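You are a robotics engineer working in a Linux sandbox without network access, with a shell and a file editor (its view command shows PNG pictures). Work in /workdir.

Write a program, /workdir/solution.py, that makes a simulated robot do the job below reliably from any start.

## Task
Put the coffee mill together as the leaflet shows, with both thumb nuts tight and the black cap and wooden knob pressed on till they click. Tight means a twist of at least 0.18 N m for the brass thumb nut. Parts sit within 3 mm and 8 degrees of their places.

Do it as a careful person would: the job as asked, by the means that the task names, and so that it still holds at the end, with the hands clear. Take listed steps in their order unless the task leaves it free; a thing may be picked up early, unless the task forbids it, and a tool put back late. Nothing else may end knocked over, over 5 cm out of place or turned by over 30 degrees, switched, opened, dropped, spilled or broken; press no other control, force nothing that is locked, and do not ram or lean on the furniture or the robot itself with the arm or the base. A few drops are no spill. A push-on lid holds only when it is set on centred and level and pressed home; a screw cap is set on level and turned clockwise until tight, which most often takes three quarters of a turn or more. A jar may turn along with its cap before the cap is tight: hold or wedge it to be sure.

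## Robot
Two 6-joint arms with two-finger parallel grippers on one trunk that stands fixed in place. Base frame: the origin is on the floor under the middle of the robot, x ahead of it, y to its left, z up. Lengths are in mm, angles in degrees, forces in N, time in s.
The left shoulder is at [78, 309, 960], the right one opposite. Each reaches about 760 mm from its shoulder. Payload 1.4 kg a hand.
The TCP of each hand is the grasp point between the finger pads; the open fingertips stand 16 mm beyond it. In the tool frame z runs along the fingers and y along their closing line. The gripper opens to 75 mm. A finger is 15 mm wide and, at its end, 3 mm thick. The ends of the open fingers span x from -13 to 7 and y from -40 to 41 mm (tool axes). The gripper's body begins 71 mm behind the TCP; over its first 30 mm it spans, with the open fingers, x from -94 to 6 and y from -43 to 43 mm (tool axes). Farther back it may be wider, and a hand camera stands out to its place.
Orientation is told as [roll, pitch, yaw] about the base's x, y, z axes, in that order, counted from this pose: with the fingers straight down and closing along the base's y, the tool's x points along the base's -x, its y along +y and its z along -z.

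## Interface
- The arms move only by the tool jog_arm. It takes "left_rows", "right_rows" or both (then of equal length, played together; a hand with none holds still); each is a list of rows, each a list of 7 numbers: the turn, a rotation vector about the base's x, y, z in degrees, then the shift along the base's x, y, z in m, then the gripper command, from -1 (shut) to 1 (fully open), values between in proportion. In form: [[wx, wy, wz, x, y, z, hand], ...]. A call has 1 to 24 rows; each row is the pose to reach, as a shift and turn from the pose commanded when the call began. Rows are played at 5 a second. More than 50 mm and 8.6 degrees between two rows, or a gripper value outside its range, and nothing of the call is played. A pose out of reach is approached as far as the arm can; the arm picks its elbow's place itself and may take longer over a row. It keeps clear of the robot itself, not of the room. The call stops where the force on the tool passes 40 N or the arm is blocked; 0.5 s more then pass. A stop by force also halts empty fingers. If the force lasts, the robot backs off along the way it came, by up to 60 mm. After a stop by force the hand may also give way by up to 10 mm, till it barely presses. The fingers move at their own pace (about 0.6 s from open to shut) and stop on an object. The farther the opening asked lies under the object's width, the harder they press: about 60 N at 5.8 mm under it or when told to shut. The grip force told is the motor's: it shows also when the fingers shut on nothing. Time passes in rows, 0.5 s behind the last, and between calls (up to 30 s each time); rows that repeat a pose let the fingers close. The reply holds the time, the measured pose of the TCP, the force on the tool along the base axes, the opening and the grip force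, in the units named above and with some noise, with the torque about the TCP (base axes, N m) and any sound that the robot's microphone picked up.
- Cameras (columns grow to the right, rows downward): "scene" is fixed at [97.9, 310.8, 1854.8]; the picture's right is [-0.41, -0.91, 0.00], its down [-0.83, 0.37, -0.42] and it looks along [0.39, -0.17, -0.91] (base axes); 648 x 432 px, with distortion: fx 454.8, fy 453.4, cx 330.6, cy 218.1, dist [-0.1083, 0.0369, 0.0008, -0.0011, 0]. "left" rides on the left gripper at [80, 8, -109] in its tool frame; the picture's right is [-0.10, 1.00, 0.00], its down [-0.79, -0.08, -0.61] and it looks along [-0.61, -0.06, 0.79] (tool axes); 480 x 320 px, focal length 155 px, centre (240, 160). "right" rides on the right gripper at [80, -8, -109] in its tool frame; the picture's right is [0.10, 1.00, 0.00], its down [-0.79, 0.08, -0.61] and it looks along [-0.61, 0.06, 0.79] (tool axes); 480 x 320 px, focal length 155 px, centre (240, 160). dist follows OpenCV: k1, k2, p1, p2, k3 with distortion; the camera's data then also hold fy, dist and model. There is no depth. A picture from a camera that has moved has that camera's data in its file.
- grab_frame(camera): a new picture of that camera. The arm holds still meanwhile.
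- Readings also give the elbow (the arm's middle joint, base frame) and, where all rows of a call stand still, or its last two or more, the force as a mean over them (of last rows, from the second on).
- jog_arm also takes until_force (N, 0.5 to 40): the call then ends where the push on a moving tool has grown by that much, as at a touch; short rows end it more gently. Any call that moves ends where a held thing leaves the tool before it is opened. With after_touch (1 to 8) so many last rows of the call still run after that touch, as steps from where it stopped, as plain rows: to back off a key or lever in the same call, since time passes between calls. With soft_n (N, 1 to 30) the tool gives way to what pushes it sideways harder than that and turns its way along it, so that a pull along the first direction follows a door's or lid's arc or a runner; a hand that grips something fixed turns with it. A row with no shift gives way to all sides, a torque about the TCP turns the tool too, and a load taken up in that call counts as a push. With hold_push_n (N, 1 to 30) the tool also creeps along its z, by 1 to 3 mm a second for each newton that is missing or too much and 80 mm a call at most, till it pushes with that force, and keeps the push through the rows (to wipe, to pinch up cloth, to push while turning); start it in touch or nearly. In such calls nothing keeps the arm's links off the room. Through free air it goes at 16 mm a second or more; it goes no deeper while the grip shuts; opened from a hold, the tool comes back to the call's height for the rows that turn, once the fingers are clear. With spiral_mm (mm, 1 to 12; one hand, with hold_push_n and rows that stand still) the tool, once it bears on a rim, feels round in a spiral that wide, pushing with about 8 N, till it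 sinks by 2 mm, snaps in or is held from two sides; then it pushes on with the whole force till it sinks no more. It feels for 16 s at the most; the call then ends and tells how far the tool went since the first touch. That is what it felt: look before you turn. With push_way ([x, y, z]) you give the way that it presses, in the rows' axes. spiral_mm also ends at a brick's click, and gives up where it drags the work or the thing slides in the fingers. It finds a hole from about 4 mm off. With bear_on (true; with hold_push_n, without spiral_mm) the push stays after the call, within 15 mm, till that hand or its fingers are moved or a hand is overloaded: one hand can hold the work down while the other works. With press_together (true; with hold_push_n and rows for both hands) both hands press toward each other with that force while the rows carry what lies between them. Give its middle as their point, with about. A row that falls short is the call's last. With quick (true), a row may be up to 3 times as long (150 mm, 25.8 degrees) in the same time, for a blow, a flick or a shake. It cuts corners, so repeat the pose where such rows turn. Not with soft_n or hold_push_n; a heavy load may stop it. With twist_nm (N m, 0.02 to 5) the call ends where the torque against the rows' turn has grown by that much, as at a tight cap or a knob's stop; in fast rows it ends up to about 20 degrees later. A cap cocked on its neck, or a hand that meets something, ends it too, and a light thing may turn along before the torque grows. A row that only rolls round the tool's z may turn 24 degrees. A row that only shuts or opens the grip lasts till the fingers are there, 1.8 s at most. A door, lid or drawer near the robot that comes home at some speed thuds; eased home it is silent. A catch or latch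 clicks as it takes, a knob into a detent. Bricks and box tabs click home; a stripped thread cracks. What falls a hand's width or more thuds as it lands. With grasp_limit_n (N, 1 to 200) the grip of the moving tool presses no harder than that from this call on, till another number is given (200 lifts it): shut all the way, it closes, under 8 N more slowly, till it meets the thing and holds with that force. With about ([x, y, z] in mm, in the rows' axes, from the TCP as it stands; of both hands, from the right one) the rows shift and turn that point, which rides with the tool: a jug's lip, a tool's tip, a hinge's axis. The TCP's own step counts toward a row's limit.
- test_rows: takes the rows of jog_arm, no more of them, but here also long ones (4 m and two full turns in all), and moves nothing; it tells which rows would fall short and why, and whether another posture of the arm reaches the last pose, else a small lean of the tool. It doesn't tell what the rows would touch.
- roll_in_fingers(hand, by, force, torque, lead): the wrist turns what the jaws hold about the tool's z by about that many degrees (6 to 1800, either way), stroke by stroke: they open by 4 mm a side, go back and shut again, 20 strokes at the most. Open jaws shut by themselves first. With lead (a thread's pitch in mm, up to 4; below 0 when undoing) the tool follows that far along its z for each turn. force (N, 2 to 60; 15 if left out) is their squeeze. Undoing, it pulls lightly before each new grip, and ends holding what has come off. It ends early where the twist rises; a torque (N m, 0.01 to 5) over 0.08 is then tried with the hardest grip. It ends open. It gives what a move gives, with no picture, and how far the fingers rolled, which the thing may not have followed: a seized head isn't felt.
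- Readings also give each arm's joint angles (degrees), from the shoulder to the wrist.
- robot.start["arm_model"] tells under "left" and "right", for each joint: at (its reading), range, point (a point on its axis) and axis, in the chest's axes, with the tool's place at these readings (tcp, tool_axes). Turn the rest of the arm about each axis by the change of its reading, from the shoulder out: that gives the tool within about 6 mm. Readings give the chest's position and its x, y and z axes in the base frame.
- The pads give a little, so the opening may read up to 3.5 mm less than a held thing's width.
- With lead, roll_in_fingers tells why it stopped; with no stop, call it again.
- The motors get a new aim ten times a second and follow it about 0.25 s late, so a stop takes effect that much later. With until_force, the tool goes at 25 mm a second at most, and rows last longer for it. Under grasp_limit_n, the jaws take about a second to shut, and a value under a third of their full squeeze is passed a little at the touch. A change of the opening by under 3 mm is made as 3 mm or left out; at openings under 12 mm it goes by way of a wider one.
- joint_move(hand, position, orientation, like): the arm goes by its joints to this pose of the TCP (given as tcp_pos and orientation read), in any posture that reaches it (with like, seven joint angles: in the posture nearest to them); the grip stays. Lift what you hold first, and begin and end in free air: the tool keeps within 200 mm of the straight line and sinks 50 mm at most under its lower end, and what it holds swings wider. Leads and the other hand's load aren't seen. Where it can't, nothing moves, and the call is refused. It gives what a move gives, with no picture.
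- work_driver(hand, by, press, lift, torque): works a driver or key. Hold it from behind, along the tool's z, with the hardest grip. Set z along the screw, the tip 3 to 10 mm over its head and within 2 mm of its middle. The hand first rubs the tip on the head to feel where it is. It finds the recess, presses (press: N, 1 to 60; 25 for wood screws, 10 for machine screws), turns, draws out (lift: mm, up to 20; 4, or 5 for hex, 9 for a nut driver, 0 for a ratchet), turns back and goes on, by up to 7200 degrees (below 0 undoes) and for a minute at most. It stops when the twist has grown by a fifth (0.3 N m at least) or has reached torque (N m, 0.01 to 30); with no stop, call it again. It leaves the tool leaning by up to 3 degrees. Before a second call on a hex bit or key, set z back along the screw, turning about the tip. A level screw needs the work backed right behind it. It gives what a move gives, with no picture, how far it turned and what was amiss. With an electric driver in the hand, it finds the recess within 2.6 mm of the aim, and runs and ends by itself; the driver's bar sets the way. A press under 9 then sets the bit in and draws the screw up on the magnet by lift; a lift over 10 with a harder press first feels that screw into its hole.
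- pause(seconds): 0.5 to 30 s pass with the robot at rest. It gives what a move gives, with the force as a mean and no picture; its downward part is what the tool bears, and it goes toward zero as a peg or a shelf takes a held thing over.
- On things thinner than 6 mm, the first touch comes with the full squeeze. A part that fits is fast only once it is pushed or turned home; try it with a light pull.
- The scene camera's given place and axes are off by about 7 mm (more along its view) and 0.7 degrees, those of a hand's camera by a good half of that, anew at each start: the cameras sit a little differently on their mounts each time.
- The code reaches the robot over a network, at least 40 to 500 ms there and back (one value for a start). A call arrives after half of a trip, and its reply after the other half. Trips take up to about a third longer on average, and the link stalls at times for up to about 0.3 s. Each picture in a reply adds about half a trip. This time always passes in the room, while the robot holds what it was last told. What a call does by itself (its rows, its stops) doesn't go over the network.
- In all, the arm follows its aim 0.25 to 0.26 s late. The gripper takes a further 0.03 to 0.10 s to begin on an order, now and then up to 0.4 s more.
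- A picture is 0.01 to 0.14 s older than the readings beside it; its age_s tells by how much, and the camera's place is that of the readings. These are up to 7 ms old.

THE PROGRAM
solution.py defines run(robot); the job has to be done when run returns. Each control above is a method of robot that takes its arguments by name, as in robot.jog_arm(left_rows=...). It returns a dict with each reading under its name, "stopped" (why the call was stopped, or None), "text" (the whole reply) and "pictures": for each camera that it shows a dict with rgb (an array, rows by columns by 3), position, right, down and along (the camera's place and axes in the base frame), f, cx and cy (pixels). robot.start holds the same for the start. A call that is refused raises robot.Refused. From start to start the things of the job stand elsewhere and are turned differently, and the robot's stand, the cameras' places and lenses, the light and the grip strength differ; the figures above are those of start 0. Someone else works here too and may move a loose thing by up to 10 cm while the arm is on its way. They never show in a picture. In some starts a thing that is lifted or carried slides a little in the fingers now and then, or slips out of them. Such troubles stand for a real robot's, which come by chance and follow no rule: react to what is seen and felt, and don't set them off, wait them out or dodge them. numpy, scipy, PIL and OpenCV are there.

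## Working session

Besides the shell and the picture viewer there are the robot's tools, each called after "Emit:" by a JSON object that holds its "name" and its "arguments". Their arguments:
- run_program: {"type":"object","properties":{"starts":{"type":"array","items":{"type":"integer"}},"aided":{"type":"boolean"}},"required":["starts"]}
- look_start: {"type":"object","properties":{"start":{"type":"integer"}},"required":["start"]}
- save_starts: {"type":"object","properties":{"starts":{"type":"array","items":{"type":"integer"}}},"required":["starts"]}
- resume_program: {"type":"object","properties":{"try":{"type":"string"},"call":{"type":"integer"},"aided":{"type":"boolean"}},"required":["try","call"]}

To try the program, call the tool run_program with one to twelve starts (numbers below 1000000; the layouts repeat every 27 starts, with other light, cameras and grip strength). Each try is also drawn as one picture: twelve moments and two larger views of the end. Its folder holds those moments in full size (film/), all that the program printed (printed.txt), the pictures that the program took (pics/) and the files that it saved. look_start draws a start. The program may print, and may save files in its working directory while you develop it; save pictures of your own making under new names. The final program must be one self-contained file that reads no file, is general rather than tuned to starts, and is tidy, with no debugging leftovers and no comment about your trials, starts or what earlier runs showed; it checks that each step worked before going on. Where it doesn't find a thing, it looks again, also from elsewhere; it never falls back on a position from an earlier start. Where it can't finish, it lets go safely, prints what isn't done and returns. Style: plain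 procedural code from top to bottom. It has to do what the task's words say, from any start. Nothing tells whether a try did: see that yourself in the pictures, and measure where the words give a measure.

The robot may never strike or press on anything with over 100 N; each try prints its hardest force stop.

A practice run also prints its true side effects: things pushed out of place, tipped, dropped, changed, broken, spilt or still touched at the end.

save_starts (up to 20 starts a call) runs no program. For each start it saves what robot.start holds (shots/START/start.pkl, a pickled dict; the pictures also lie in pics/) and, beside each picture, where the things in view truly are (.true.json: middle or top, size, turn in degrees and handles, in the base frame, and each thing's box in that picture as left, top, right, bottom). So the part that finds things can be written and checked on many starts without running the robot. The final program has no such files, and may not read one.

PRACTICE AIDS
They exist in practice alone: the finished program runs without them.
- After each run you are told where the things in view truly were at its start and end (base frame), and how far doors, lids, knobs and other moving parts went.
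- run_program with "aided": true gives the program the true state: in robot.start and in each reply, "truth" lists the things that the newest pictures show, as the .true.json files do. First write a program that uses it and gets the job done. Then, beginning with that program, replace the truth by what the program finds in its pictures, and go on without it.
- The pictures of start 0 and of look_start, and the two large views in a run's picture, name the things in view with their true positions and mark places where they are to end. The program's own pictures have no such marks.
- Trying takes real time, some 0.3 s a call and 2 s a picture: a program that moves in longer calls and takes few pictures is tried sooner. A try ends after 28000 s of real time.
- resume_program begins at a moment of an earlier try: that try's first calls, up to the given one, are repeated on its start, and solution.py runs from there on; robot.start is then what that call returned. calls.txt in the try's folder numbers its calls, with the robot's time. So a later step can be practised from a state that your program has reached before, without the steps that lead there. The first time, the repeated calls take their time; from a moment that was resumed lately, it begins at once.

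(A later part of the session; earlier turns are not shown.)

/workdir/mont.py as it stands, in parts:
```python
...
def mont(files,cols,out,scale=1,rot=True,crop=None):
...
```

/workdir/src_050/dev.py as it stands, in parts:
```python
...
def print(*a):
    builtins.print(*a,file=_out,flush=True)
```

View /workdir/v/a.png

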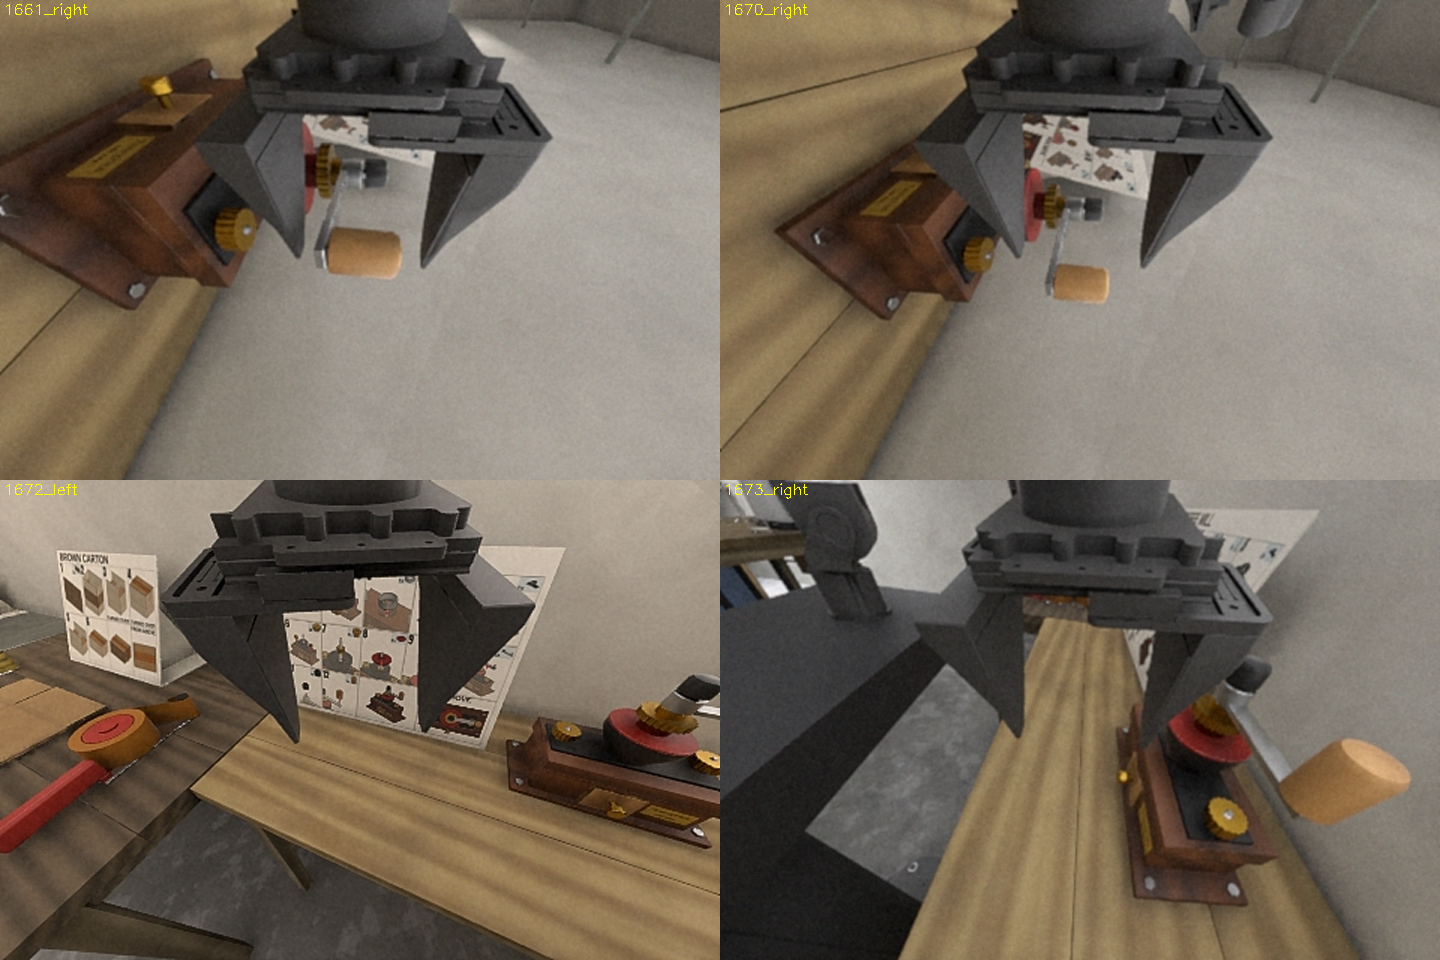

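```bash
cd /workdir; python -c "
from mont import *
import glob
d='runs/052_start200/pics/'
fs=sorted(glob.glob(d+'*.png'),key=lambda f:int(f.split('/')[-1].split('_')[0]))
fs=[f for f in fs if 900<int(f.split('/')[-1].split('_')[0])<1600]
print(len(fs))
mont(fs[::5],8,'v/a.png',0.42)
"; cat src/c_motion.py src/d_vision.py
```

```text
154
# ---------------------------------------------------------------- keeping clear

# Balls (x, y, z, radius) in the tool frame that cover one finger and the rest of the hand.
FINGER_BALLS = np.array([
    (5.5, 1.2, 13.5, 2), (-1, 1.2, 13.5, 2), (5, 2, 6, 2.5), (-8, 2, 6, 2.5), (-1, 2, 4, 2.5),
    (4.5, 2.5, -2, 3), (-14, 2.5, -2, 3), (-5, 3, -5, 3), (4, 3.5, -12, 4), (-20, 3.5, -12, 4),
    (-8, 4, -16, 5), (2, 6, -24, 6), (-26, 5, -24, 6), (0, 9, -37, 9), (-17, 8, -33, 9), (-35, 7, -38, 9),
    (-3, 13, -57, 14), (-26, 12, -54, 14), (-50, 10, -54, 12), (-70, 10, -62, 11), (-86, 10, -66, 10)])
HAND_BALLS = np.array(
    [(x, y, -83, 17) for x, y in product((-8, -32, -56, -80), (-29, 0, 29))]
    + [(*corner, 6) for corner in product((0, -89), (-38, 38), (-76, -96))]
    + [(-44, 0, z, 34) for z in (-110, -140, -175)]
    + [(-80, 0, -110, 20), (10, 0, -128, 9), (35, 0, -126, 9), (60, 0, -124, 9)])
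PAD, TIP, TOE = np.array([(1.5, 0, 6), (4, 0, 15), (1.5, 0, 15)])  # Where the fingers grip, push ahead and press down.
CAMERA_BALL = {"left": (88, 9, -122, 14), "right": (88, -9, -122, 14)}


def block(T, *box):
    return Record(shape=shape(boxes=[box], step=20), T=T)


def balls(hand, T, opening, load=None):
    """Centres and radii of balls round the forearm, the hand and its load (part, pose in the tool)."""
    finger = FINGER_BALLS + [0, opening / 2, 0, 0]
    finger[:, 3] -= np.clip(7 + finger[:, 2] / 5, 0, 9)  # The fingertips may come closer to things than the rest.
    local = np.vstack([finger, finger * [1, -1, 1, 1], HAND_BALLS, CAMERA_BALL[hand]])
    if load:
        points = apply(load[1], outline(load[0].shape, np.array([1e3, 0, 0]))[::5, :3])
        local = np.vstack([local, np.c_[points, np.zeros(len(points))]])
    q = joints(hand, T)
    elbow, pitch_joint, wrist = np.moveaxis(link_ends(hand, q), -2, 0)
    motor = wrist + 62 * (about(2, q[..., 0]) @ about(1, q[..., 1:4].sum(-1) - 180))[..., 0]
    links = np.stack([motor] + [pitch_joint + k * (elbow - pitch_joint) for k in (0, 0.2, 0.4, 0.7)], -2)
    return np.concatenate([apply(T, local[:, :3]), links], -2), np.r_[local[:, 3], 41, [39] * 4]


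def room_around(points, ignore=()):
    """Distance of points from the nearest thing known in the room."""
    gaps = [distance_to(item, points) - (5 if item.kind == "leaflet" else 0) for item in world.things.values()
            if item.state != "held" and item.name not in ignore]
    return np.min(gaps + [distance_to(item, points) for item in world.room.values()] + [points[..., 2] - TABLE], 0)


def clearance(hand, T, opening, load=None, ignore=(), other_arm=True):
    """Least distance between the arm at poses T and everything else."""
    centres, radii = balls(hand, T, opening, load)
    gap = (room_around(centres, ignore) - radii).min(-1)
    if other_arm:
        other = world.arm[OTHER[hand]]
        for centre, radius in zip(*balls(OTHER[hand], tool(OTHER[hand]), other.opening)):
            gap = np.minimum(gap, (np.linalg.norm(centres - centre, axis=-1) - radii).min(-1) - radius - 15)
        if other.load:
            gap = np.minimum(gap, (distance_to(other.load[0], centres) - radii).min(-1) - 10)
    return gap


# ---------------------------------------------------------------- moving

STIFFNESS = np.radians([80, 80, 80, 10, 5, 5])  # N m for each degree between command and joint.

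# Friction holds a joint back by so many degrees, and by so many more for each N m of load.
FRICTION = np.array([[0.25, 0.28, 0.3, 0.5, 0.53, 0.55], [0, 0.098, 0.085, 0.45, 0.42, 0]])

# Learned while moving: each joint's share of that friction, its uncompensated share of load, and the weight held.
DRAG_MEAN = np.r_[[1.0] * 6, 0, -0.035, -0.025, -0.022, -0.07, 0, 0]
DRAG_SPREAD = np.r_[[0.25] * 6, [0.02] * 6, 0.3]
LAG_SCATTER = np.array([0.2, 0.25, 0.3, 0.2, 0.13, 0.13])

# A pulse moves a joint by the gain times what it has beyond the friction, give or take the scatter.
PULSE_GAIN = np.array([0.25, 0.6, 0.5, 0.4, 0.3, 0.3])
PULSE_SCATTER = np.array([0.05, 0.15, 0.15, 0.05, 0.05, 0.1])


def take_readings(reply):
    world.reply = reply
    world.heard += str(reply.get("heard", ""))
    for hand, arm in world.arm.items():
        q = read_joints(reply, hand)
        arm.slack = np.clip(arm.slack + (q - arm.q) / 0.2, -1, 1)
        arm.q, arm.width = q, reply[hand + "_gripper_width"]
        if arm.load:
            arm.load[0].T = tool(hand) @ arm.load[1]


def hold_still():
    """Command the poses that the arms are at, so that the commanded poses are known again."""
    for hand, arm in world.arm.items():
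        position, orientation = (world.reply[hand + key] for key in ("_tcp_pos", "_orientation"))
        arm.command = arm.q
        with suppress(world.robot.Refused):
            take_readings(world.robot.joint_move(hand=hand, position=position, orientation=orientation))


def play(hand, commands, **options):
    """Send joint commands as rows, splitting steps that are too long for one row."""
    arm, ahead = world.arm[hand], list(commands)[::-1]
    while ahead:
        poses = [forward(hand, arm.command)]
        while ahead and len(poses) <= 24:
            step = difference(forward(hand, ahead[-1]), poses[-1])
            if np.linalg.norm(step[:3]) > 8.3 or np.linalg.norm(step[3:]) > 48:
                ahead.append((ahead[-1] + arm.command) / 2)
            else:
                arm.command = ahead.pop()
                poses.append(forward(hand, arm.command))
        rows = difference(np.array(poses[1:]), poses[0]) / [1, 1, 1, 1e3, 1e3, 1e3]
        rows = np.insert(rows, 6, np.clip(arm.opening / 37.5 - 1, -1, 1), axis=1)
        take_readings(world.robot.jog_arm(**{hand + "_rows": rows.tolist()}, **options))
        reason = world.reply["stopped"]
        if reason or any("out of reach" in key for key in world.reply):
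            hold_still()
            if reason or np.linalg.norm(difference(forward(hand, arm.q), poses[-1])) > 30:
                raise Trouble(f"the {hand} arm was stopped: {reason or 'out of reach'}")


def strain(hand, q, force, point=PAD):
    """How far beyond q to command the joints for a point of the tool to exert a force (N)."""
    return np.degrees(force) / 1000 @ jacobian(hand, q, point)[3:] / STIFFNESS


def lag_terms(hand, q, way):
    """The matrix that turns the arm's drag into how far its joints, moving in these ways, trail their commands."""
    load, loads = world.arm[hand].load, joint_loads(q)
    carried = strain(hand, q, UP, apply(load[1], load[0].shape.middle)) if load else np.zeros(6)
    return np.c_[np.diag(way * (FRICTION[0] + FRICTION[1] * np.abs(loads))), np.diag(loads / STIFFNESS), carried]


def command_for(hand, q, way=0):
    return q + lag_terms(hand, q, way) @ world.arm[hand].drag


def at_rest(hand):
    """The command under which the arm stays where it is and presses on nothing."""
    return command_for(hand, world.arm[hand].q)


def learn_drag(hand):
    """Refine the drag by the lag at the end of a move through free air."""
    arm = world.arm[hand]
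    terms = lag_terms(hand, arm.q, arm.way)
    for j in np.flatnonzero(arm.way):
        surprise, reach = arm.command[j] - arm.q[j] - terms[j] @ arm.drag, arm.drag_doubt @ terms[j]
        gain = reach / max(terms[j] @ reach + LAG_SCATTER[j] ** 2, surprise ** 2 / 4)
        arm.drag, arm.drag_doubt = arm.drag + gain * surprise, arm.drag_doubt - np.outer(gain, reach)


def set_fingers(hand, opening, force=200):
    if world.arm[hand].opening == 0:
        play(hand, [at_rest(hand)])
    world.arm[hand].opening = opening
    play(hand, [at_rest(hand)] * 4, grasp_limit_n=force)


def follow(hand, poses, rest=2, push=0.0):
    """Lead the tool through true poses, commanding each joint ahead by what friction holds back."""
    arm = world.arm[hand]
    wanted = motor_angles(hand, np.asarray(poses))
    way, commands = np.zeros(6), []
    for q, step in zip(wanted, np.diff(np.vstack([arm.q - BACKLASH * arm.slack, wanted]), axis=0)):
        way = np.clip(way + step / 0.25, -1, 1)
        commands.append(command_for(hand, q + BACKLASH * way, way) + strain(hand, q, -push * UP))
    before = np.vstack([arm.q, wanted])[-8:]
    play(hand, commands + commands[-1:] * rest)
    arm.way = np.trunc(way) * (way * step > 0.05) * ((way * (arm.q - before)).max(0) > 0.5)


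def pulse(hand, change, J):
    """Move the fewest joints that give a small change, by a short pulse that avoids their stick-slip."""
    arm, J = world.arm[hand], J * grid(*[(0, 1)] * 6)[1:, None]
    steps = np.linalg.pinv(J, 1e-2) @ change
    miss = (((J @ steps[..., None])[..., 0] - change) ** 2).sum(1)
    miss += ((J * (PULSE_SCATTER + 0.2 * np.abs(steps[:, None]))) ** 2).sum((1, 2))
    step = np.clip(steps[miss.argmin()], -1, 1).round(3)
    way, link = np.sign(step), arm.q - BACKLASH * arm.slack
    side = (way > 0).astype(int), np.arange(6)
    start = np.where(way == 0, arm.q, link + 2 * BACKLASH * way)
    beyond = way * arm.pulse[side] + np.tanh(2 * step) / 2 / PULSE_GAIN + step * np.abs(step) / 2
    play(hand, [command_for(hand, start, 1.2 * way) + beyond, command_for(hand, start) + np.clip(step, -0.3, 0.3)])
    made = arm.q - BACKLASH * arm.slack - link
    PULSES.append((hand, step, made, arm.pulse[side], arm.q))  #D
    stuck = way * made < 0.02 * way ** 2
    arm.pulse[side] += np.clip(0.4 * way * (step - made) / PULSE_GAIN, -0.25, 0.15) + 0.1 * stuck
    arm.pulse = np.clip(arm.pulse, -0.7, 1.2)


def settle(hand, T, point=PAD, gauge=np.diag([0.9, 0.9, 0.9, 1.2, 1.2, 1.2])):
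    """Bring the tool to rest at T; gauge turns the miss at one of its points into shares of what is allowed."""
    world.arm[hand].pulse *= 0.6
    for _ in range(10):
        miss = gauge @ difference(T @ shift(point), tool(hand) @ shift(point))
        if np.abs(miss).max() < 1:
            break
        pulse(hand, miss, gauge @ jacobian(hand, world.arm[hand].q, point))


def straight(start, end, step=30.0):
    change = difference(end, start)
    n = int(max(np.linalg.norm(change[:3]) / min(step / 2, 7), np.linalg.norm(change[3:]) / step)) + 1
    return nudged(start, np.outer(np.arange(1, n + 1) / n, change))


def glide(hand, end, step=6.0):
    follow(hand, straight(tool(hand), end, step))


def swing(hand, start, end):
    """Poses from start to end on an arc about the shoulder."""
    frames = [pose(about(2, heading(T[:3, 3] - SHOULDER[hand])), SHOULDER[hand]) for T in (start, end)]
    a, b = inverse(frames[0]) @ start, inverse(frames[1]) @ end
    roll = [joints(hand, T)[5] for T in (start, end)]
    a, b = a @ pose(about(2, roll[0])), b @ pose(about(2, roll[1]))
    change, sweep = difference(b, a), difference(frames[1], frames[0])
    n = int(max(np.linalg.norm(change[:3]) / 6, np.linalg.norm(change[3:]) / 30, abs(sweep[2]) / 3.5,
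                abs(roll[1] - roll[0]) / 7)) + 1
    k = np.arange(1, n + 1) / n
    spin = pose(about(2, -roll[0] - k * (roll[1] - roll[0])))
    return nudged(frames[0], np.outer(k, sweep)) @ nudged(a, np.outer(k, change)) @ spin


def way_out(hand, T, steps, opening):
    """Poses by which the arm gets from T into the open, each a small step clearer and higher than the last."""
    path, load = [T], world.arm[hand].load
    height = TABLE + STUD_TOP + 25 + T[2, 3] - balls(hand, T, opening, load)[0][:, 2].min()
    while len(path) <= steps and (clearance(hand, path[-1], opening, load) < 30 or path[-1][2, 3] < height):
        options = nudged(path[-1], chance.uniform(-1, 1, (150, 6)) * [3, 3, 3, 12, 12, 12])
        merit = np.minimum(clearance(hand, options, opening, load), 3 * joint_room(hand, options))
        path.append(options[np.argmax(np.minimum(merit, 32) + 0.25 * options[:, 2, 3])])


def route(hand, end):
    """The lowest path to end that stays in reach and well clear of everything, or None."""
    arm = world.arm[hand]
    opening = max(arm.opening, arm.width)
    for steps in (0, 4, 10, 25):
        first, last = (way_out(hand, T, steps, opening) for T in (tool(hand), end))
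        ends = np.array([first[-1], last[-1]])
        at_ends, least_room = clearance(hand, ends, opening, arm.load), min(0, joint_room(hand, ends).min()) - 1
        out = (ends[:, :3, 3] - SHOULDER[hand]) * [1, 1, 0]
        for inward, height in product((0, 60, 140, 220), (0, 820, 860, 900, 940, 980, 1020, 1060)):
            back = np.clip(np.linalg.norm(out, axis=1) - 280, 0, inward)
            vias = shift(-back[:, None] * unit(out)) @ raised(ends, np.maximum(height - ends[:, 2, 3], 0))
            path = np.concatenate([straight(ends[0], vias[0], 20), swing(hand, *vias), straight(vias[1], ends[1], 20)])
            from_ends = np.linalg.norm(path[:, None, :3, 3] - ends[:, :3, 3], axis=2)
            needed = np.minimum((at_ends - 2 + 0.12 * from_ends).min(1), 22)
            if joint_room(hand, path).min() > least_room and np.all(clearance(hand, path, opening, arm.load) > needed):
                return np.concatenate([first[1:], path, last[:-1][::-1]])


def go_along(hand, path):
    """Follow a path through free air, slowly where there is little room."""
    arm = world.arm[hand]
    paces = np.clip(2 * clearance(hand, path, max(arm.opening, arm.width), arm.load) - 20, 5, 50)
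    follow(hand, np.concatenate(list(map(straight, [tool(hand), *path], path, paces))), rest=3)
    learn_drag(hand)


def travel(hand, *ends):
    """Go to the first of the poses to which there is a clear way."""
    for end in ends:
        if joint_room(hand, end) > -1 and (path := route(hand, end)) is not None:
            return go_along(hand, path)
    raise Trouble(f"the {hand} arm has no clear way")


def home(hand):
    azimuth = 25 if hand == "left" else -25
    return pose(pointing(azimuth, 10), SHOULDER[hand] + about(2, azimuth) @ [250, 0, 30])


def park(hand):
    """Draw an arm back to the trunk; if the other arm is in its way, that one first."""
    if np.abs(difference(home(hand), tool(hand))).max() > 15:
        if route(hand, home(hand)) is None:
            travel(OTHER[hand], home(OTHER[hand]))
        travel(hand, home(hand))


# ---------------------------------------------------------------- pictures

# Corners of one finger in the tool frame: its outer edge, the far edge of its pad, and its root.
FINGER_OUTER = np.array([(7.5, 1.9, 14.4), (7.4, 7.2, -13.4), (8.2, 21.9, -50.4)])
FINGER_INNER = np.array([(-2, 0, 15.1), (-15.6, 0, 0.3), (-40.4, 0, -38.4)])
FINGER_ROOT = np.array([(7.5, 0, -65), (8.5, 26, -65), (-88, 0, -65), (-88, 16, -65)])
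TONES = np.array([[0.3, 0.6, 0.1], [1.2, -1.2, 0], [0.4, 0.4, -0.8]], np.float32).T
EDGE_STEP = 0.08
SIZE_DOUBT = 0.7  # Rounded, mirroring edges make a part's size in a picture a poor guide to its distance.


def project(view, points):
    local = (points - view.T[:3, 3]) @ view.T[:3, :3]
    return view.f * local[..., :2] / np.maximum(local[..., 2:], 1e-3) + view.centre


def sample(image, pixels):
    flat = np.clip(pixels, -9, 9999).reshape(-1, 2).astype(np.float32)
    padded = np.vstack([flat, np.zeros((1000 - len(flat) % 1000, 2), np.float32)])
    values = cv2.remap(image, padded.reshape(-1, 1000, 2), None, cv2.INTER_LINEAR, borderMode=cv2.BORDER_REPLICATE)
    return values.reshape(len(padded), -1)[:len(flat)].reshape(pixels.shape[:-1] + image.shape[2:])


def camera_mount(hand, cal):
    """The camera's pose in the tool frame; calibration turns it about the fingertips."""
    return pose(turn(cal[15:18])) @ world.arm[hand].mount


def mask_hands(view):
    """Mark the pixels that show either hand, and the picture's border."""
    mask = np.zeros(view.tone.shape[:2], np.uint8)
    for hand, arm in world.arm.items():
        own = hand == view.hand
        T = view.T @ inverse(camera_mount(hand, arm.cal)) if own else tool(hand)
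        tip = np.vstack([FINGER_OUTER[:2], FINGER_INNER[:2], (7.5, 0, 15.5), (7.5, 0, -13.4)])
        shaft = np.vstack([FINGER_OUTER[1:], FINGER_INNER[1:], FINGER_ROOT[:2], tip[-1]])
        root = np.vstack([FINGER_OUTER[2], FINGER_INNER[2], FINGER_ROOT])
        hulls = [(h + [0, arm.width / 2, 0]) * [1, side, 1] for h in (tip, shaft, root) for side in (1, -1)]
        hulls += [grid((-94, 8), (-45, 45), (-63, -100)), grid((-74, -14), (-30, 30), (-100, -150))]
        for hull in hulls:
            corners = apply(T, hull)
            if ((corners - view.T[:3, 3]) @ view.T[:3, 2]).min() > 5:
                rim = cv2.convexHull(project(view, corners).round().astype(np.int32))
                cv2.fillConvexPoly(mask, rim, 1)
                cv2.polylines(mask, [rim], True, 1, 4 if own else 7)
    mask[:2] = mask[-2:] = mask[:, :2] = mask[:, -2:] = 1
    view.mask = mask.astype(np.float32)


def place_camera(view):
    cal = world.arm[view.hand].cal
    view.T = view.expected = true_pose(view.hand, cal, view.q, view.slack) @ camera_mount(view.hand, cal)


def camera_pose(picture):
    R = np.c_[picture["right"], picture["down"], picture["along"]]
    return pose(Rotation.from_matrix(R).as_matrix(), picture["position"])


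def look(hand):
    """A hand camera's picture as log brightness, redness and yellowness, with its gradients."""
    arm, picture = world.arm[hand], world.robot.grab_frame(camera=hand)["pictures"][hand]
    light = cv2.GaussianBlur(picture["rgb"].astype(np.float32), (0, 0), 0.5) + 25
    tone = np.log(light) @ TONES
    gx, gy = (cv2.Sobel(tone, cv2.CV_32F, dx, 1 - dx) / 5 for dx in (1, 0))
    view = Record(hand=hand, f=picture["f"], centre=np.array([picture["cx"], picture["cy"]]) - 0.5,
                  light=light, tone=tone, slopes=np.dstack([(gx * gx).sum(2), (gx * gy).sum(2), (gy * gy).sum(2)]),
                  q=joints(hand, camera_pose(picture) @ inverse(arm.told_mount)), slack=arm.slack.copy(),
                  doubt=0.6, body=None)
    place_camera(view)
    mask_hands(view)
    return view


# ---------------------------------------------------------------- fitting outlines to pictures

def in_picture(view, edges):
    """Edge samples in base axes with their pixels, their normals there and their weights."""
    points = edges[:, :3]
    pixels = project(view, points)
    along = project(view, points + edges[:, 3:]) - pixels
    return Record(points=points, pixels=pixels, normals=unit(along)[:, ::-1] * [1, -1],
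                  weights=np.minimum(np.linalg.norm(along, axis=1) / 3, 1))


def visible_edges(view, item, among=None, masked=True):
    """The item's edge samples that neither it, the other things nor the hands hide."""
    eye = view.T[:3, 3]
    edges = outline(item.shape, apply(inverse(item.T), eye))
    edges = np.c_[apply(item.T, edges[:, :3]), edges[:, 3:] @ item.T[:3, :3].T]
    edges = edges[(edges[:, :3] - eye) @ view.T[:3, 2] > 15]
    if masked:
        edges = edges[sample(view.mask, project(view, edges[:, :3])) == 0]
    others = [t for t in (world.things.values() if among is None else among) if t.name != item.name]
    for other in [item] + others:
        edges = edges[~hidden_by(other, edges[:, :3], eye)]
    return in_picture(view, edges)


def best_views(views, item, count):
    return sorted(views, key=lambda view: -visible_edges(view, item).weights.sum())[:count]


def match(view, pixels, normals, reach):
    """Offset along each normal to the likeliest edge within reach, and how clear that edge is."""
    s = np.arange(-reach - 1.5, reach + 1.6, 0.5)
    across, along = pixels[:, None] + s[:, None] * normals[:, None], (normals[:, ::-1] * [1, -1])[:, None]
    profile = sum(sample(view.light, across + k * along) for k in (-1, 0, 1))
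    slope = np.linalg.norm((profile[:, 3:] - profile[:, :-3]) @ TONES, axis=2)
    contrast = ((np.log(profile[:, 4:-1] / profile[:, 1:-4]) @ TONES) ** 2).sum(2)
    before, peak, after = slope[:, :-2], slope[:, 1:-1], slope[:, 2:]
    offset = s[1:-4] + 0.75 + np.clip(0.25 * (before - after) / np.minimum(before - 2 * peak + after, -1e-6), -1, 1)
    clear = np.where((peak >= before) & (peak > after), contrast / (contrast + EDGE_STEP ** 2), 0)
    best = np.arange(len(pixels)), np.argmax(clear / (1 + (2 * offset / reach) ** 2), 1)
    return offset[best], clear[best]


def edge_terms(view, edges, points, pivot, reach):
    """Normal equations for a nudge of the points about pivot, and the weight of matched edges."""
    offset, clear = match(view, project(view, points), edges.normals, reach)
    local = (points - view.T[:3, 3]) @ view.T[:3, :3]
    depth = -(edges.normals * local[:, :2]).sum(1) / local[:, 2]
    G = (np.c_[edges.normals, depth] * view.f / local[:, 2:]) @ view.T[:3, :3].T
    J = np.c_[np.radians(np.cross(points - pivot, G)), G]
    weights = edges.weights * clear / (1 + (4 * offset / reach) ** 2)
    weighted = J.T * weights / (reach / 3) ** 2
    return weighted @ J, weighted @ offset, weights.sum()


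def firmness(turn_spread, shift_spread):
    return np.diag(np.r_[np.ones(3) / turn_spread, np.ones(3) / shift_spread] ** 2)


def lever(origin, T):
    """The matrix that turns a nudge of origin into the nudge of T that goes with it."""
    matrix = np.eye(6)
    matrix[3:, :3] = np.radians(np.cross(np.eye(3), T[:3, 3] - origin[:3, 3])).T
    return matrix


def fit(views, item, prior, reaches=(4, 3, 3, 2, 2, 2), expected=None, among=None):
    """Move the item till its edges lie on the pictures'; prior is its firmness at the expected pose.

    Sets item.score, the share of its edges that were found, and item.seen, their number.
    """
    expected = item.T if expected is None else expected
    doubts, offsets = np.zeros((len(views), 6, 6)), np.zeros((len(views), 6, 1))
    if item.kind not in ("body", "table", "leaflet"):  # Each view may show a part a little off its place.
        for doubt, view in zip(doubts, views):
            ray = (item.T[:3, 3] - view.T[:3, 3]) * SIZE_DOUBT / np.ptp(item.shape.edges[:, 1])
            doubt[3:, 3:] = np.outer(ray, ray) + view.doubt ** 2 * np.eye(3)
    for k, reach in enumerate(reaches):
        if k % 3 == 0:
            start, seen = item.T, [visible_edges(view, item, among) for view in views]
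        H, b, found = map(np.array, zip(*[
            edge_terms(view, edges, apply(item.T @ inverse(start), edges.points) + offset, item.T[:3, 3], reach)
            for view, edges, offset in zip(views, seen, offsets[:, 3:, 0])]))
        trust = inverse(np.eye(6) + H @ doubts)
        H, b = trust @ H, trust @ (b[..., None] + H @ offsets)
        step = np.linalg.solve(H.sum(0) + prior, b.sum(0)[:, 0] - prior @ difference(item.T, expected))
        item.T, offsets = nudged(item.T, step), doubts @ (b - H @ step[:, None])
    item.seen, item.firm = sum(edges.weights.sum() for edges in seen), H.sum(0)
    item.score = found.sum() / (item.seen + 3)
    return item.score


def edge_response(view, pixels, normals):
    xx, xy, yy = np.moveaxis(sample(view.slopes, pixels), -1, 0)
    across = xx * normals[:, 0] ** 2 + 2 * xy * normals[:, 0] * normals[:, 1] + yy * normals[:, 1] ** 2
    return np.maximum(3 * across - 2 * (xx + yy), 0) / (xx + yy + EDGE_STEP ** 2)


def sweep(views, item, moves, among=()):
    """How well the item's edges meet the pictures' after each of many moves."""
    found, total = np.zeros(len(moves)), np.full(len(moves), 5.0)
    for view in views:
        edges = visible_edges(view, item, among, masked=False)
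        few = slice(None, None, len(edges.points) // 150 + 1)
        pixels = project(view, apply(moves, edges.points[few]))
        weights = (1 - sample(view.mask, pixels)) * edges.weights[few] * few.step
        found += (edge_response(view, pixels, edges.normals[few]) * weights).sum(1)
        total += 0.75 * weights.sum(1) + 0.25 * edges.weights.sum()
    return found / total


def search(views, item, prior, span, step, tries=3):
    """Fit the item from the best few places within span (x, y, z) of where it is expected."""
    expected = item.T
    shifts = grid(*[step * np.arange(-int(s / step), int(s / step) + 1) for s in span])
    scores, results = sweep(views, item, shift(shifts)), []
    for k in range(tries + 1):
        best = shifts[np.argmax(scores)] * (k < tries)
        scores[np.linalg.norm(shifts - best, axis=1) < 2.5 * step] = -1
        item.T = shift(best) @ expected
        fit(views, item, prior, expected=expected)
        results.append(dict(vars(item)))
    vars(item).update(max(results, key=lambda r: r["score"]))
    return item.score


def best_fit(views, item, poses, shifts, prior):
    """A copy of the item, fitted from the best few of the poses, each at the best of the shifts."""
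    guesses = [thing(item.name, item.kind, T) for T in poses]
    for guess in guesses:
        scores = sweep(views, guess, shift(shifts))
        guess.T, guess.score = shift(shifts[scores.argmax()]) @ guess.T, scores.max()
    return max(sorted(guesses, key=lambda g: -g.score)[:3], key=lambda g: fit(views, g, prior))


def align(view, edges, offset, prior):
    """The share of the edges that are found once the camera is fitted to them from an offset, and its pose."""
    moved = Record(**{**vars(view), "T": shift(offset) @ view.expected})
    for reach in (5, 4, 4, 3, 3, 2, 2, 2):
        H, b, found = edge_terms(moved, edges, edges.points, moved.T[:3, 3], reach)
        moved.T = nudged(moved.T, -np.linalg.solve(H + prior, b + prior @ difference(moved.T, view.expected)))
    return found / (edges.weights.sum() + 3), moved.T


def anchor(view):
    """Correct a view's camera pose by the edges of the mill as far as it stands."""
    seen = [vars(visible_edges(view, item)) for item in world.things.values() if item.state == "fitted"]
    edges = Record(**{key: np.concatenate([e[key] for e in seen]) for key in seen[0]})

    def meeting(shifts, every=1):
        pixels = project(view, edges.points[::every] - shifts[:, None])
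        return edge_response(view, pixels, edges.normals[::every]) @ edges.weights[::every]

    near = grid(*[np.arange(-6, 7)] * 2) @ view.T[:3, :2].T
    score, T = align(view, edges, near[np.argmax(meeting(near) - 0.2 * (near ** 2).sum(1))], firmness(0.4, 2))
    plenty = edges.weights.sum() > 100
    if plenty and score < 0.47:  # A stretched arm may be much farther from where it is read.
        far = grid(*[np.arange(-21, 22, 1.5)] * 2, np.arange(-16, 17, 4)) @ view.T[:3, :3].T
        scores, needed = meeting(far, len(edges.points) // 250 + 1), max(score + 0.04, 0.35)
        for _ in range(3):
            offset = far[scores.argmax()]
            scores[np.linalg.norm(far - offset, axis=1) < 5] = -1
            if (result := align(view, edges, offset, firmness(1, 8)))[0] > max(score, needed):
                score, T = result
    view.T, view.score, view.sure, view.doubt = T, score, plenty and score > 0.33, 0.15
    return view
```

View /workdir/v/a.png

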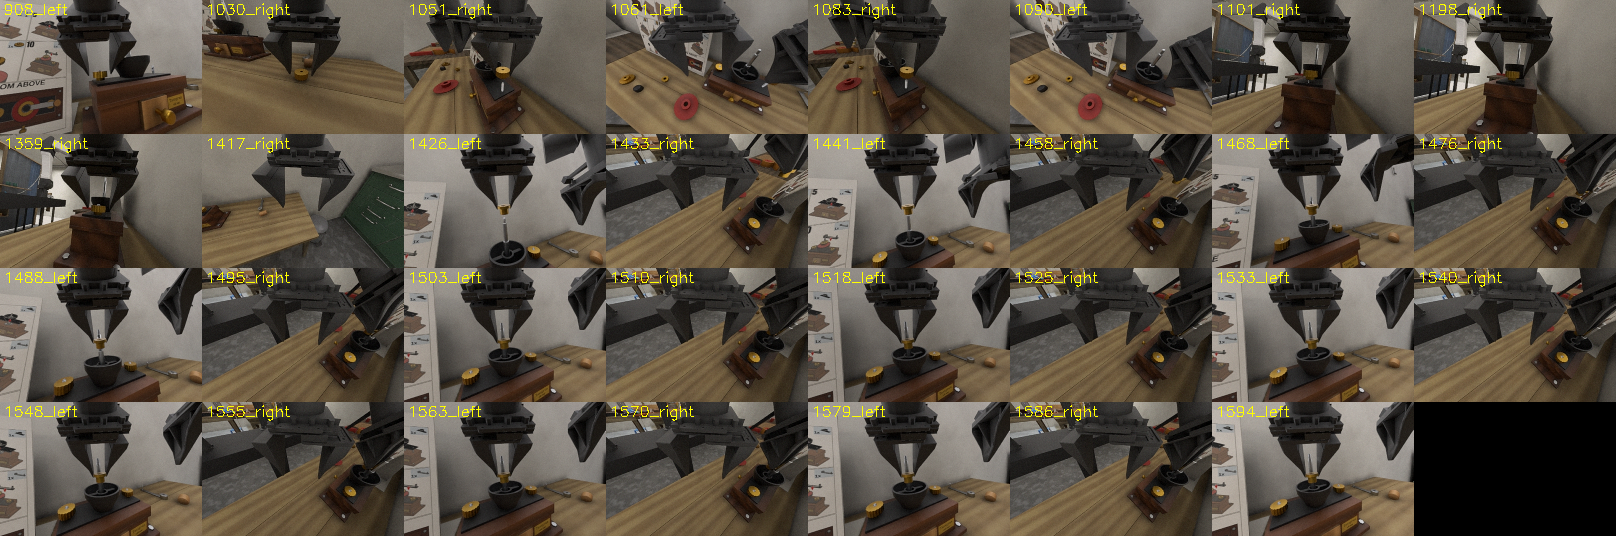

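```bash
cd /workdir; python -c "
from mont import *
import glob
d='runs/052_start200/pics/'
fs=sorted(glob.glob(d+'*.png'),key=lambda f:int(f.split('/')[-1].split('_')[0]))
fs=[f for f in fs if 1420<int(f.split('/')[-1].split('_')[0])<1700]
print([f.split('/')[-1][:-4] for f in fs])
L=[f for f in fs if 'left' in f]
mont(L[:60],12,'v/a.png',1.6,crop=(200,50,285,170))
"
```

```text
['1421_right', '1423_left', '1424_right', '1426_left', '1427_right', '1429_left', '1430_right', '1432_left', '1433_right', '1435_left', '1436_right', '1438_left', '1439_right', '1441_left', '1442_right', '1453_left', '1454_right', '1457_left', '1458_right', '1460_left', '1461_right', '1464_left', '1465_right', '1468_left', '1469_right', '1471_left', '1472_right', '1475_left', '1476_right', '1481_left', '1482_right', '1485_left', '1486_right', '1488_left', '1489_right', '1491_left', '1492_right', '1494_left', '1495_right', '1497_left', '1498_right', '1500_left', '1501_right', '1503_left', '1504_right', '1506_left', '1507_right', '1509_left', '1510_right', '1512_left', '1513_right', '1515_left', '1516_right', '1518_left', '1519_right', '1521_left', '1522_right', '1524_left', '1525_right', '1527_left', '1528_right', '1530_left', '1531_right', '1533_left', '1534_right', '1536_left', '1537_right', '1539_left', '1540_right', '1542_left', '1543_right', '1545_left', '1546_right', '1548_left', '1549_right', '1551_left', '1552_right', '1554_left', '1555_right', '1557_left', '1558_right', '1560_left', '1561_right', '1563_left', '1564_right', '1566_left', '1567_right', '1569_left', '1570_right', '1572_left', '1573_right', '1575_left', '1576_right', '1579_left', '1580_right', '1582_left', '1583_right', '1585_left', '1586_right', '1588_left', '1589_right', '1591_left', '1592_right', '1594_left', '1595_right',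 '1597_left', '1598_right', '1600_left', '1601_right', '1603_left', '1604_right', '1608_left', '1609_right', '1612_right', '1614_right', '1616_right', '1629_right', '1632_left', '1634_right', '1635_left', '1637_right', '1638_left', '1640_right', '1641_left', '1643_right', '1644_left', '1646_right', '1647_left', '1650_right', '1651_left', '1654_right', '1655_left', '1657_right', '1658_left', '1660_right', '1661_left', '1664_right', '1665_left', '1668_right', '1669_left', '1671_right', '1672_left', '1674_right', '1675_left', '1680_right', '1681_left', '1691_right', '1692_left', '1699_right']
```

View /workdir/v/a.png

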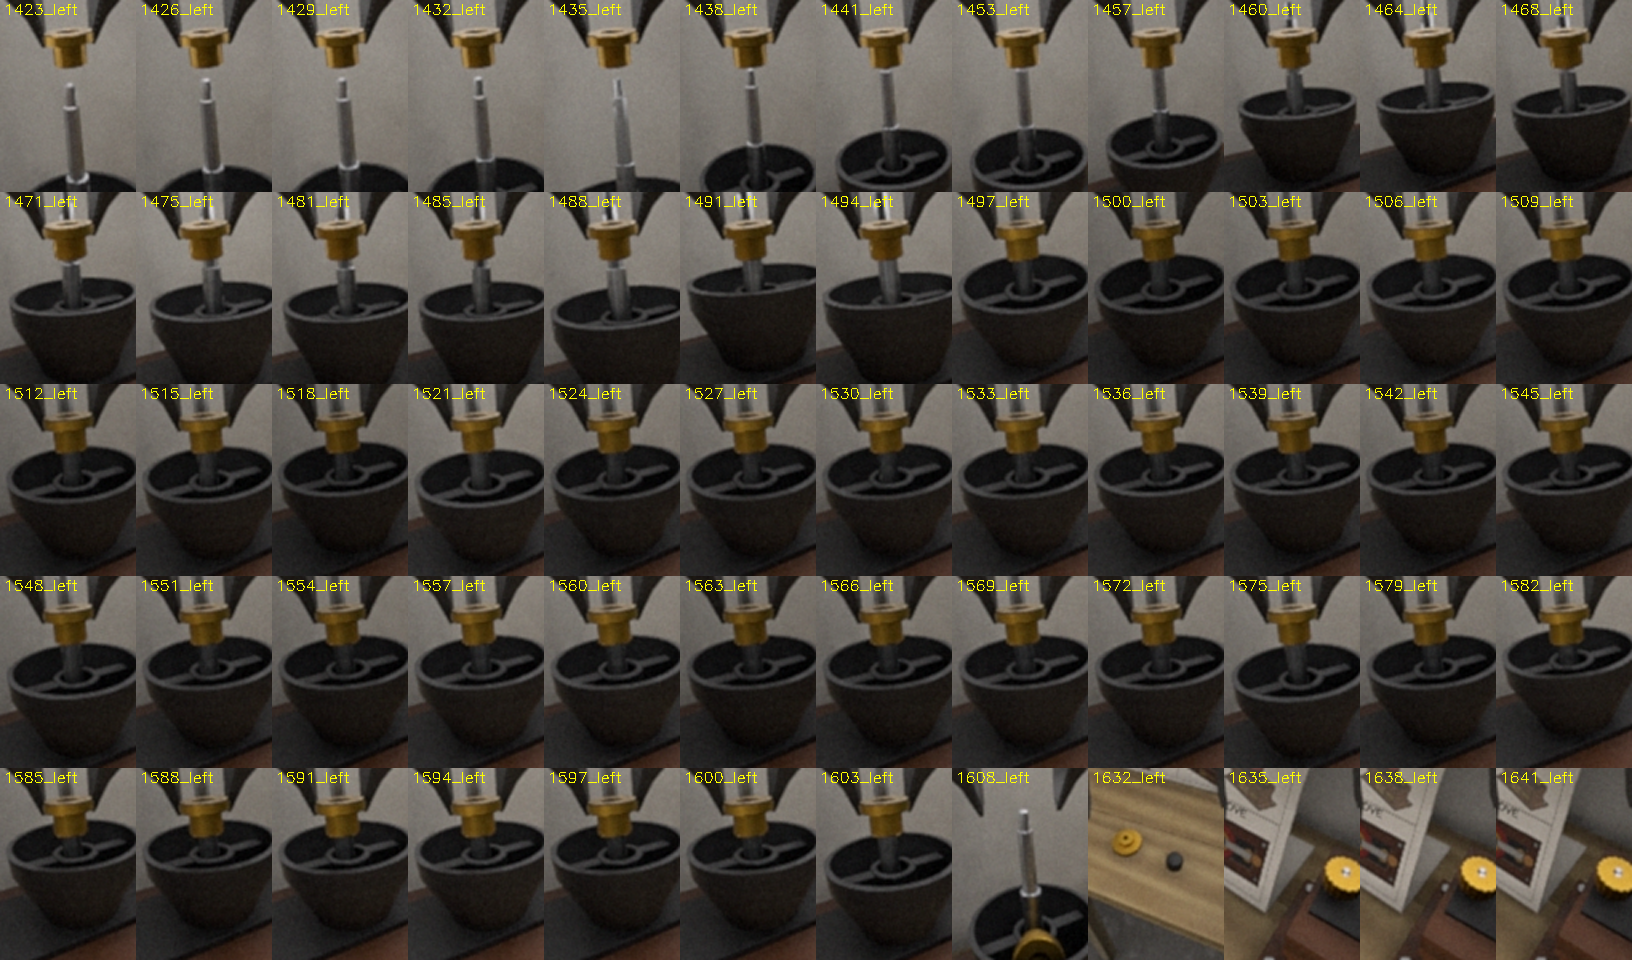

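```bash
cd /workdir; python -c "
from mont import *
import glob
d='runs/052_start200/pics/'
fs=sorted(glob.glob(d+'*.png'),key=lambda f:int(f.split('/')[-1].split('_')[0]))
fs=[f for f in fs if 1420<int(f.split('/')[-1].split('_')[0])<1610]
L=[f for f in fs if 'right' in f]
mont(L[:20]+L[-1:],7,'v/a.png',1.8,crop=(0,100,125,280))
"
```

```text
(no output)
```

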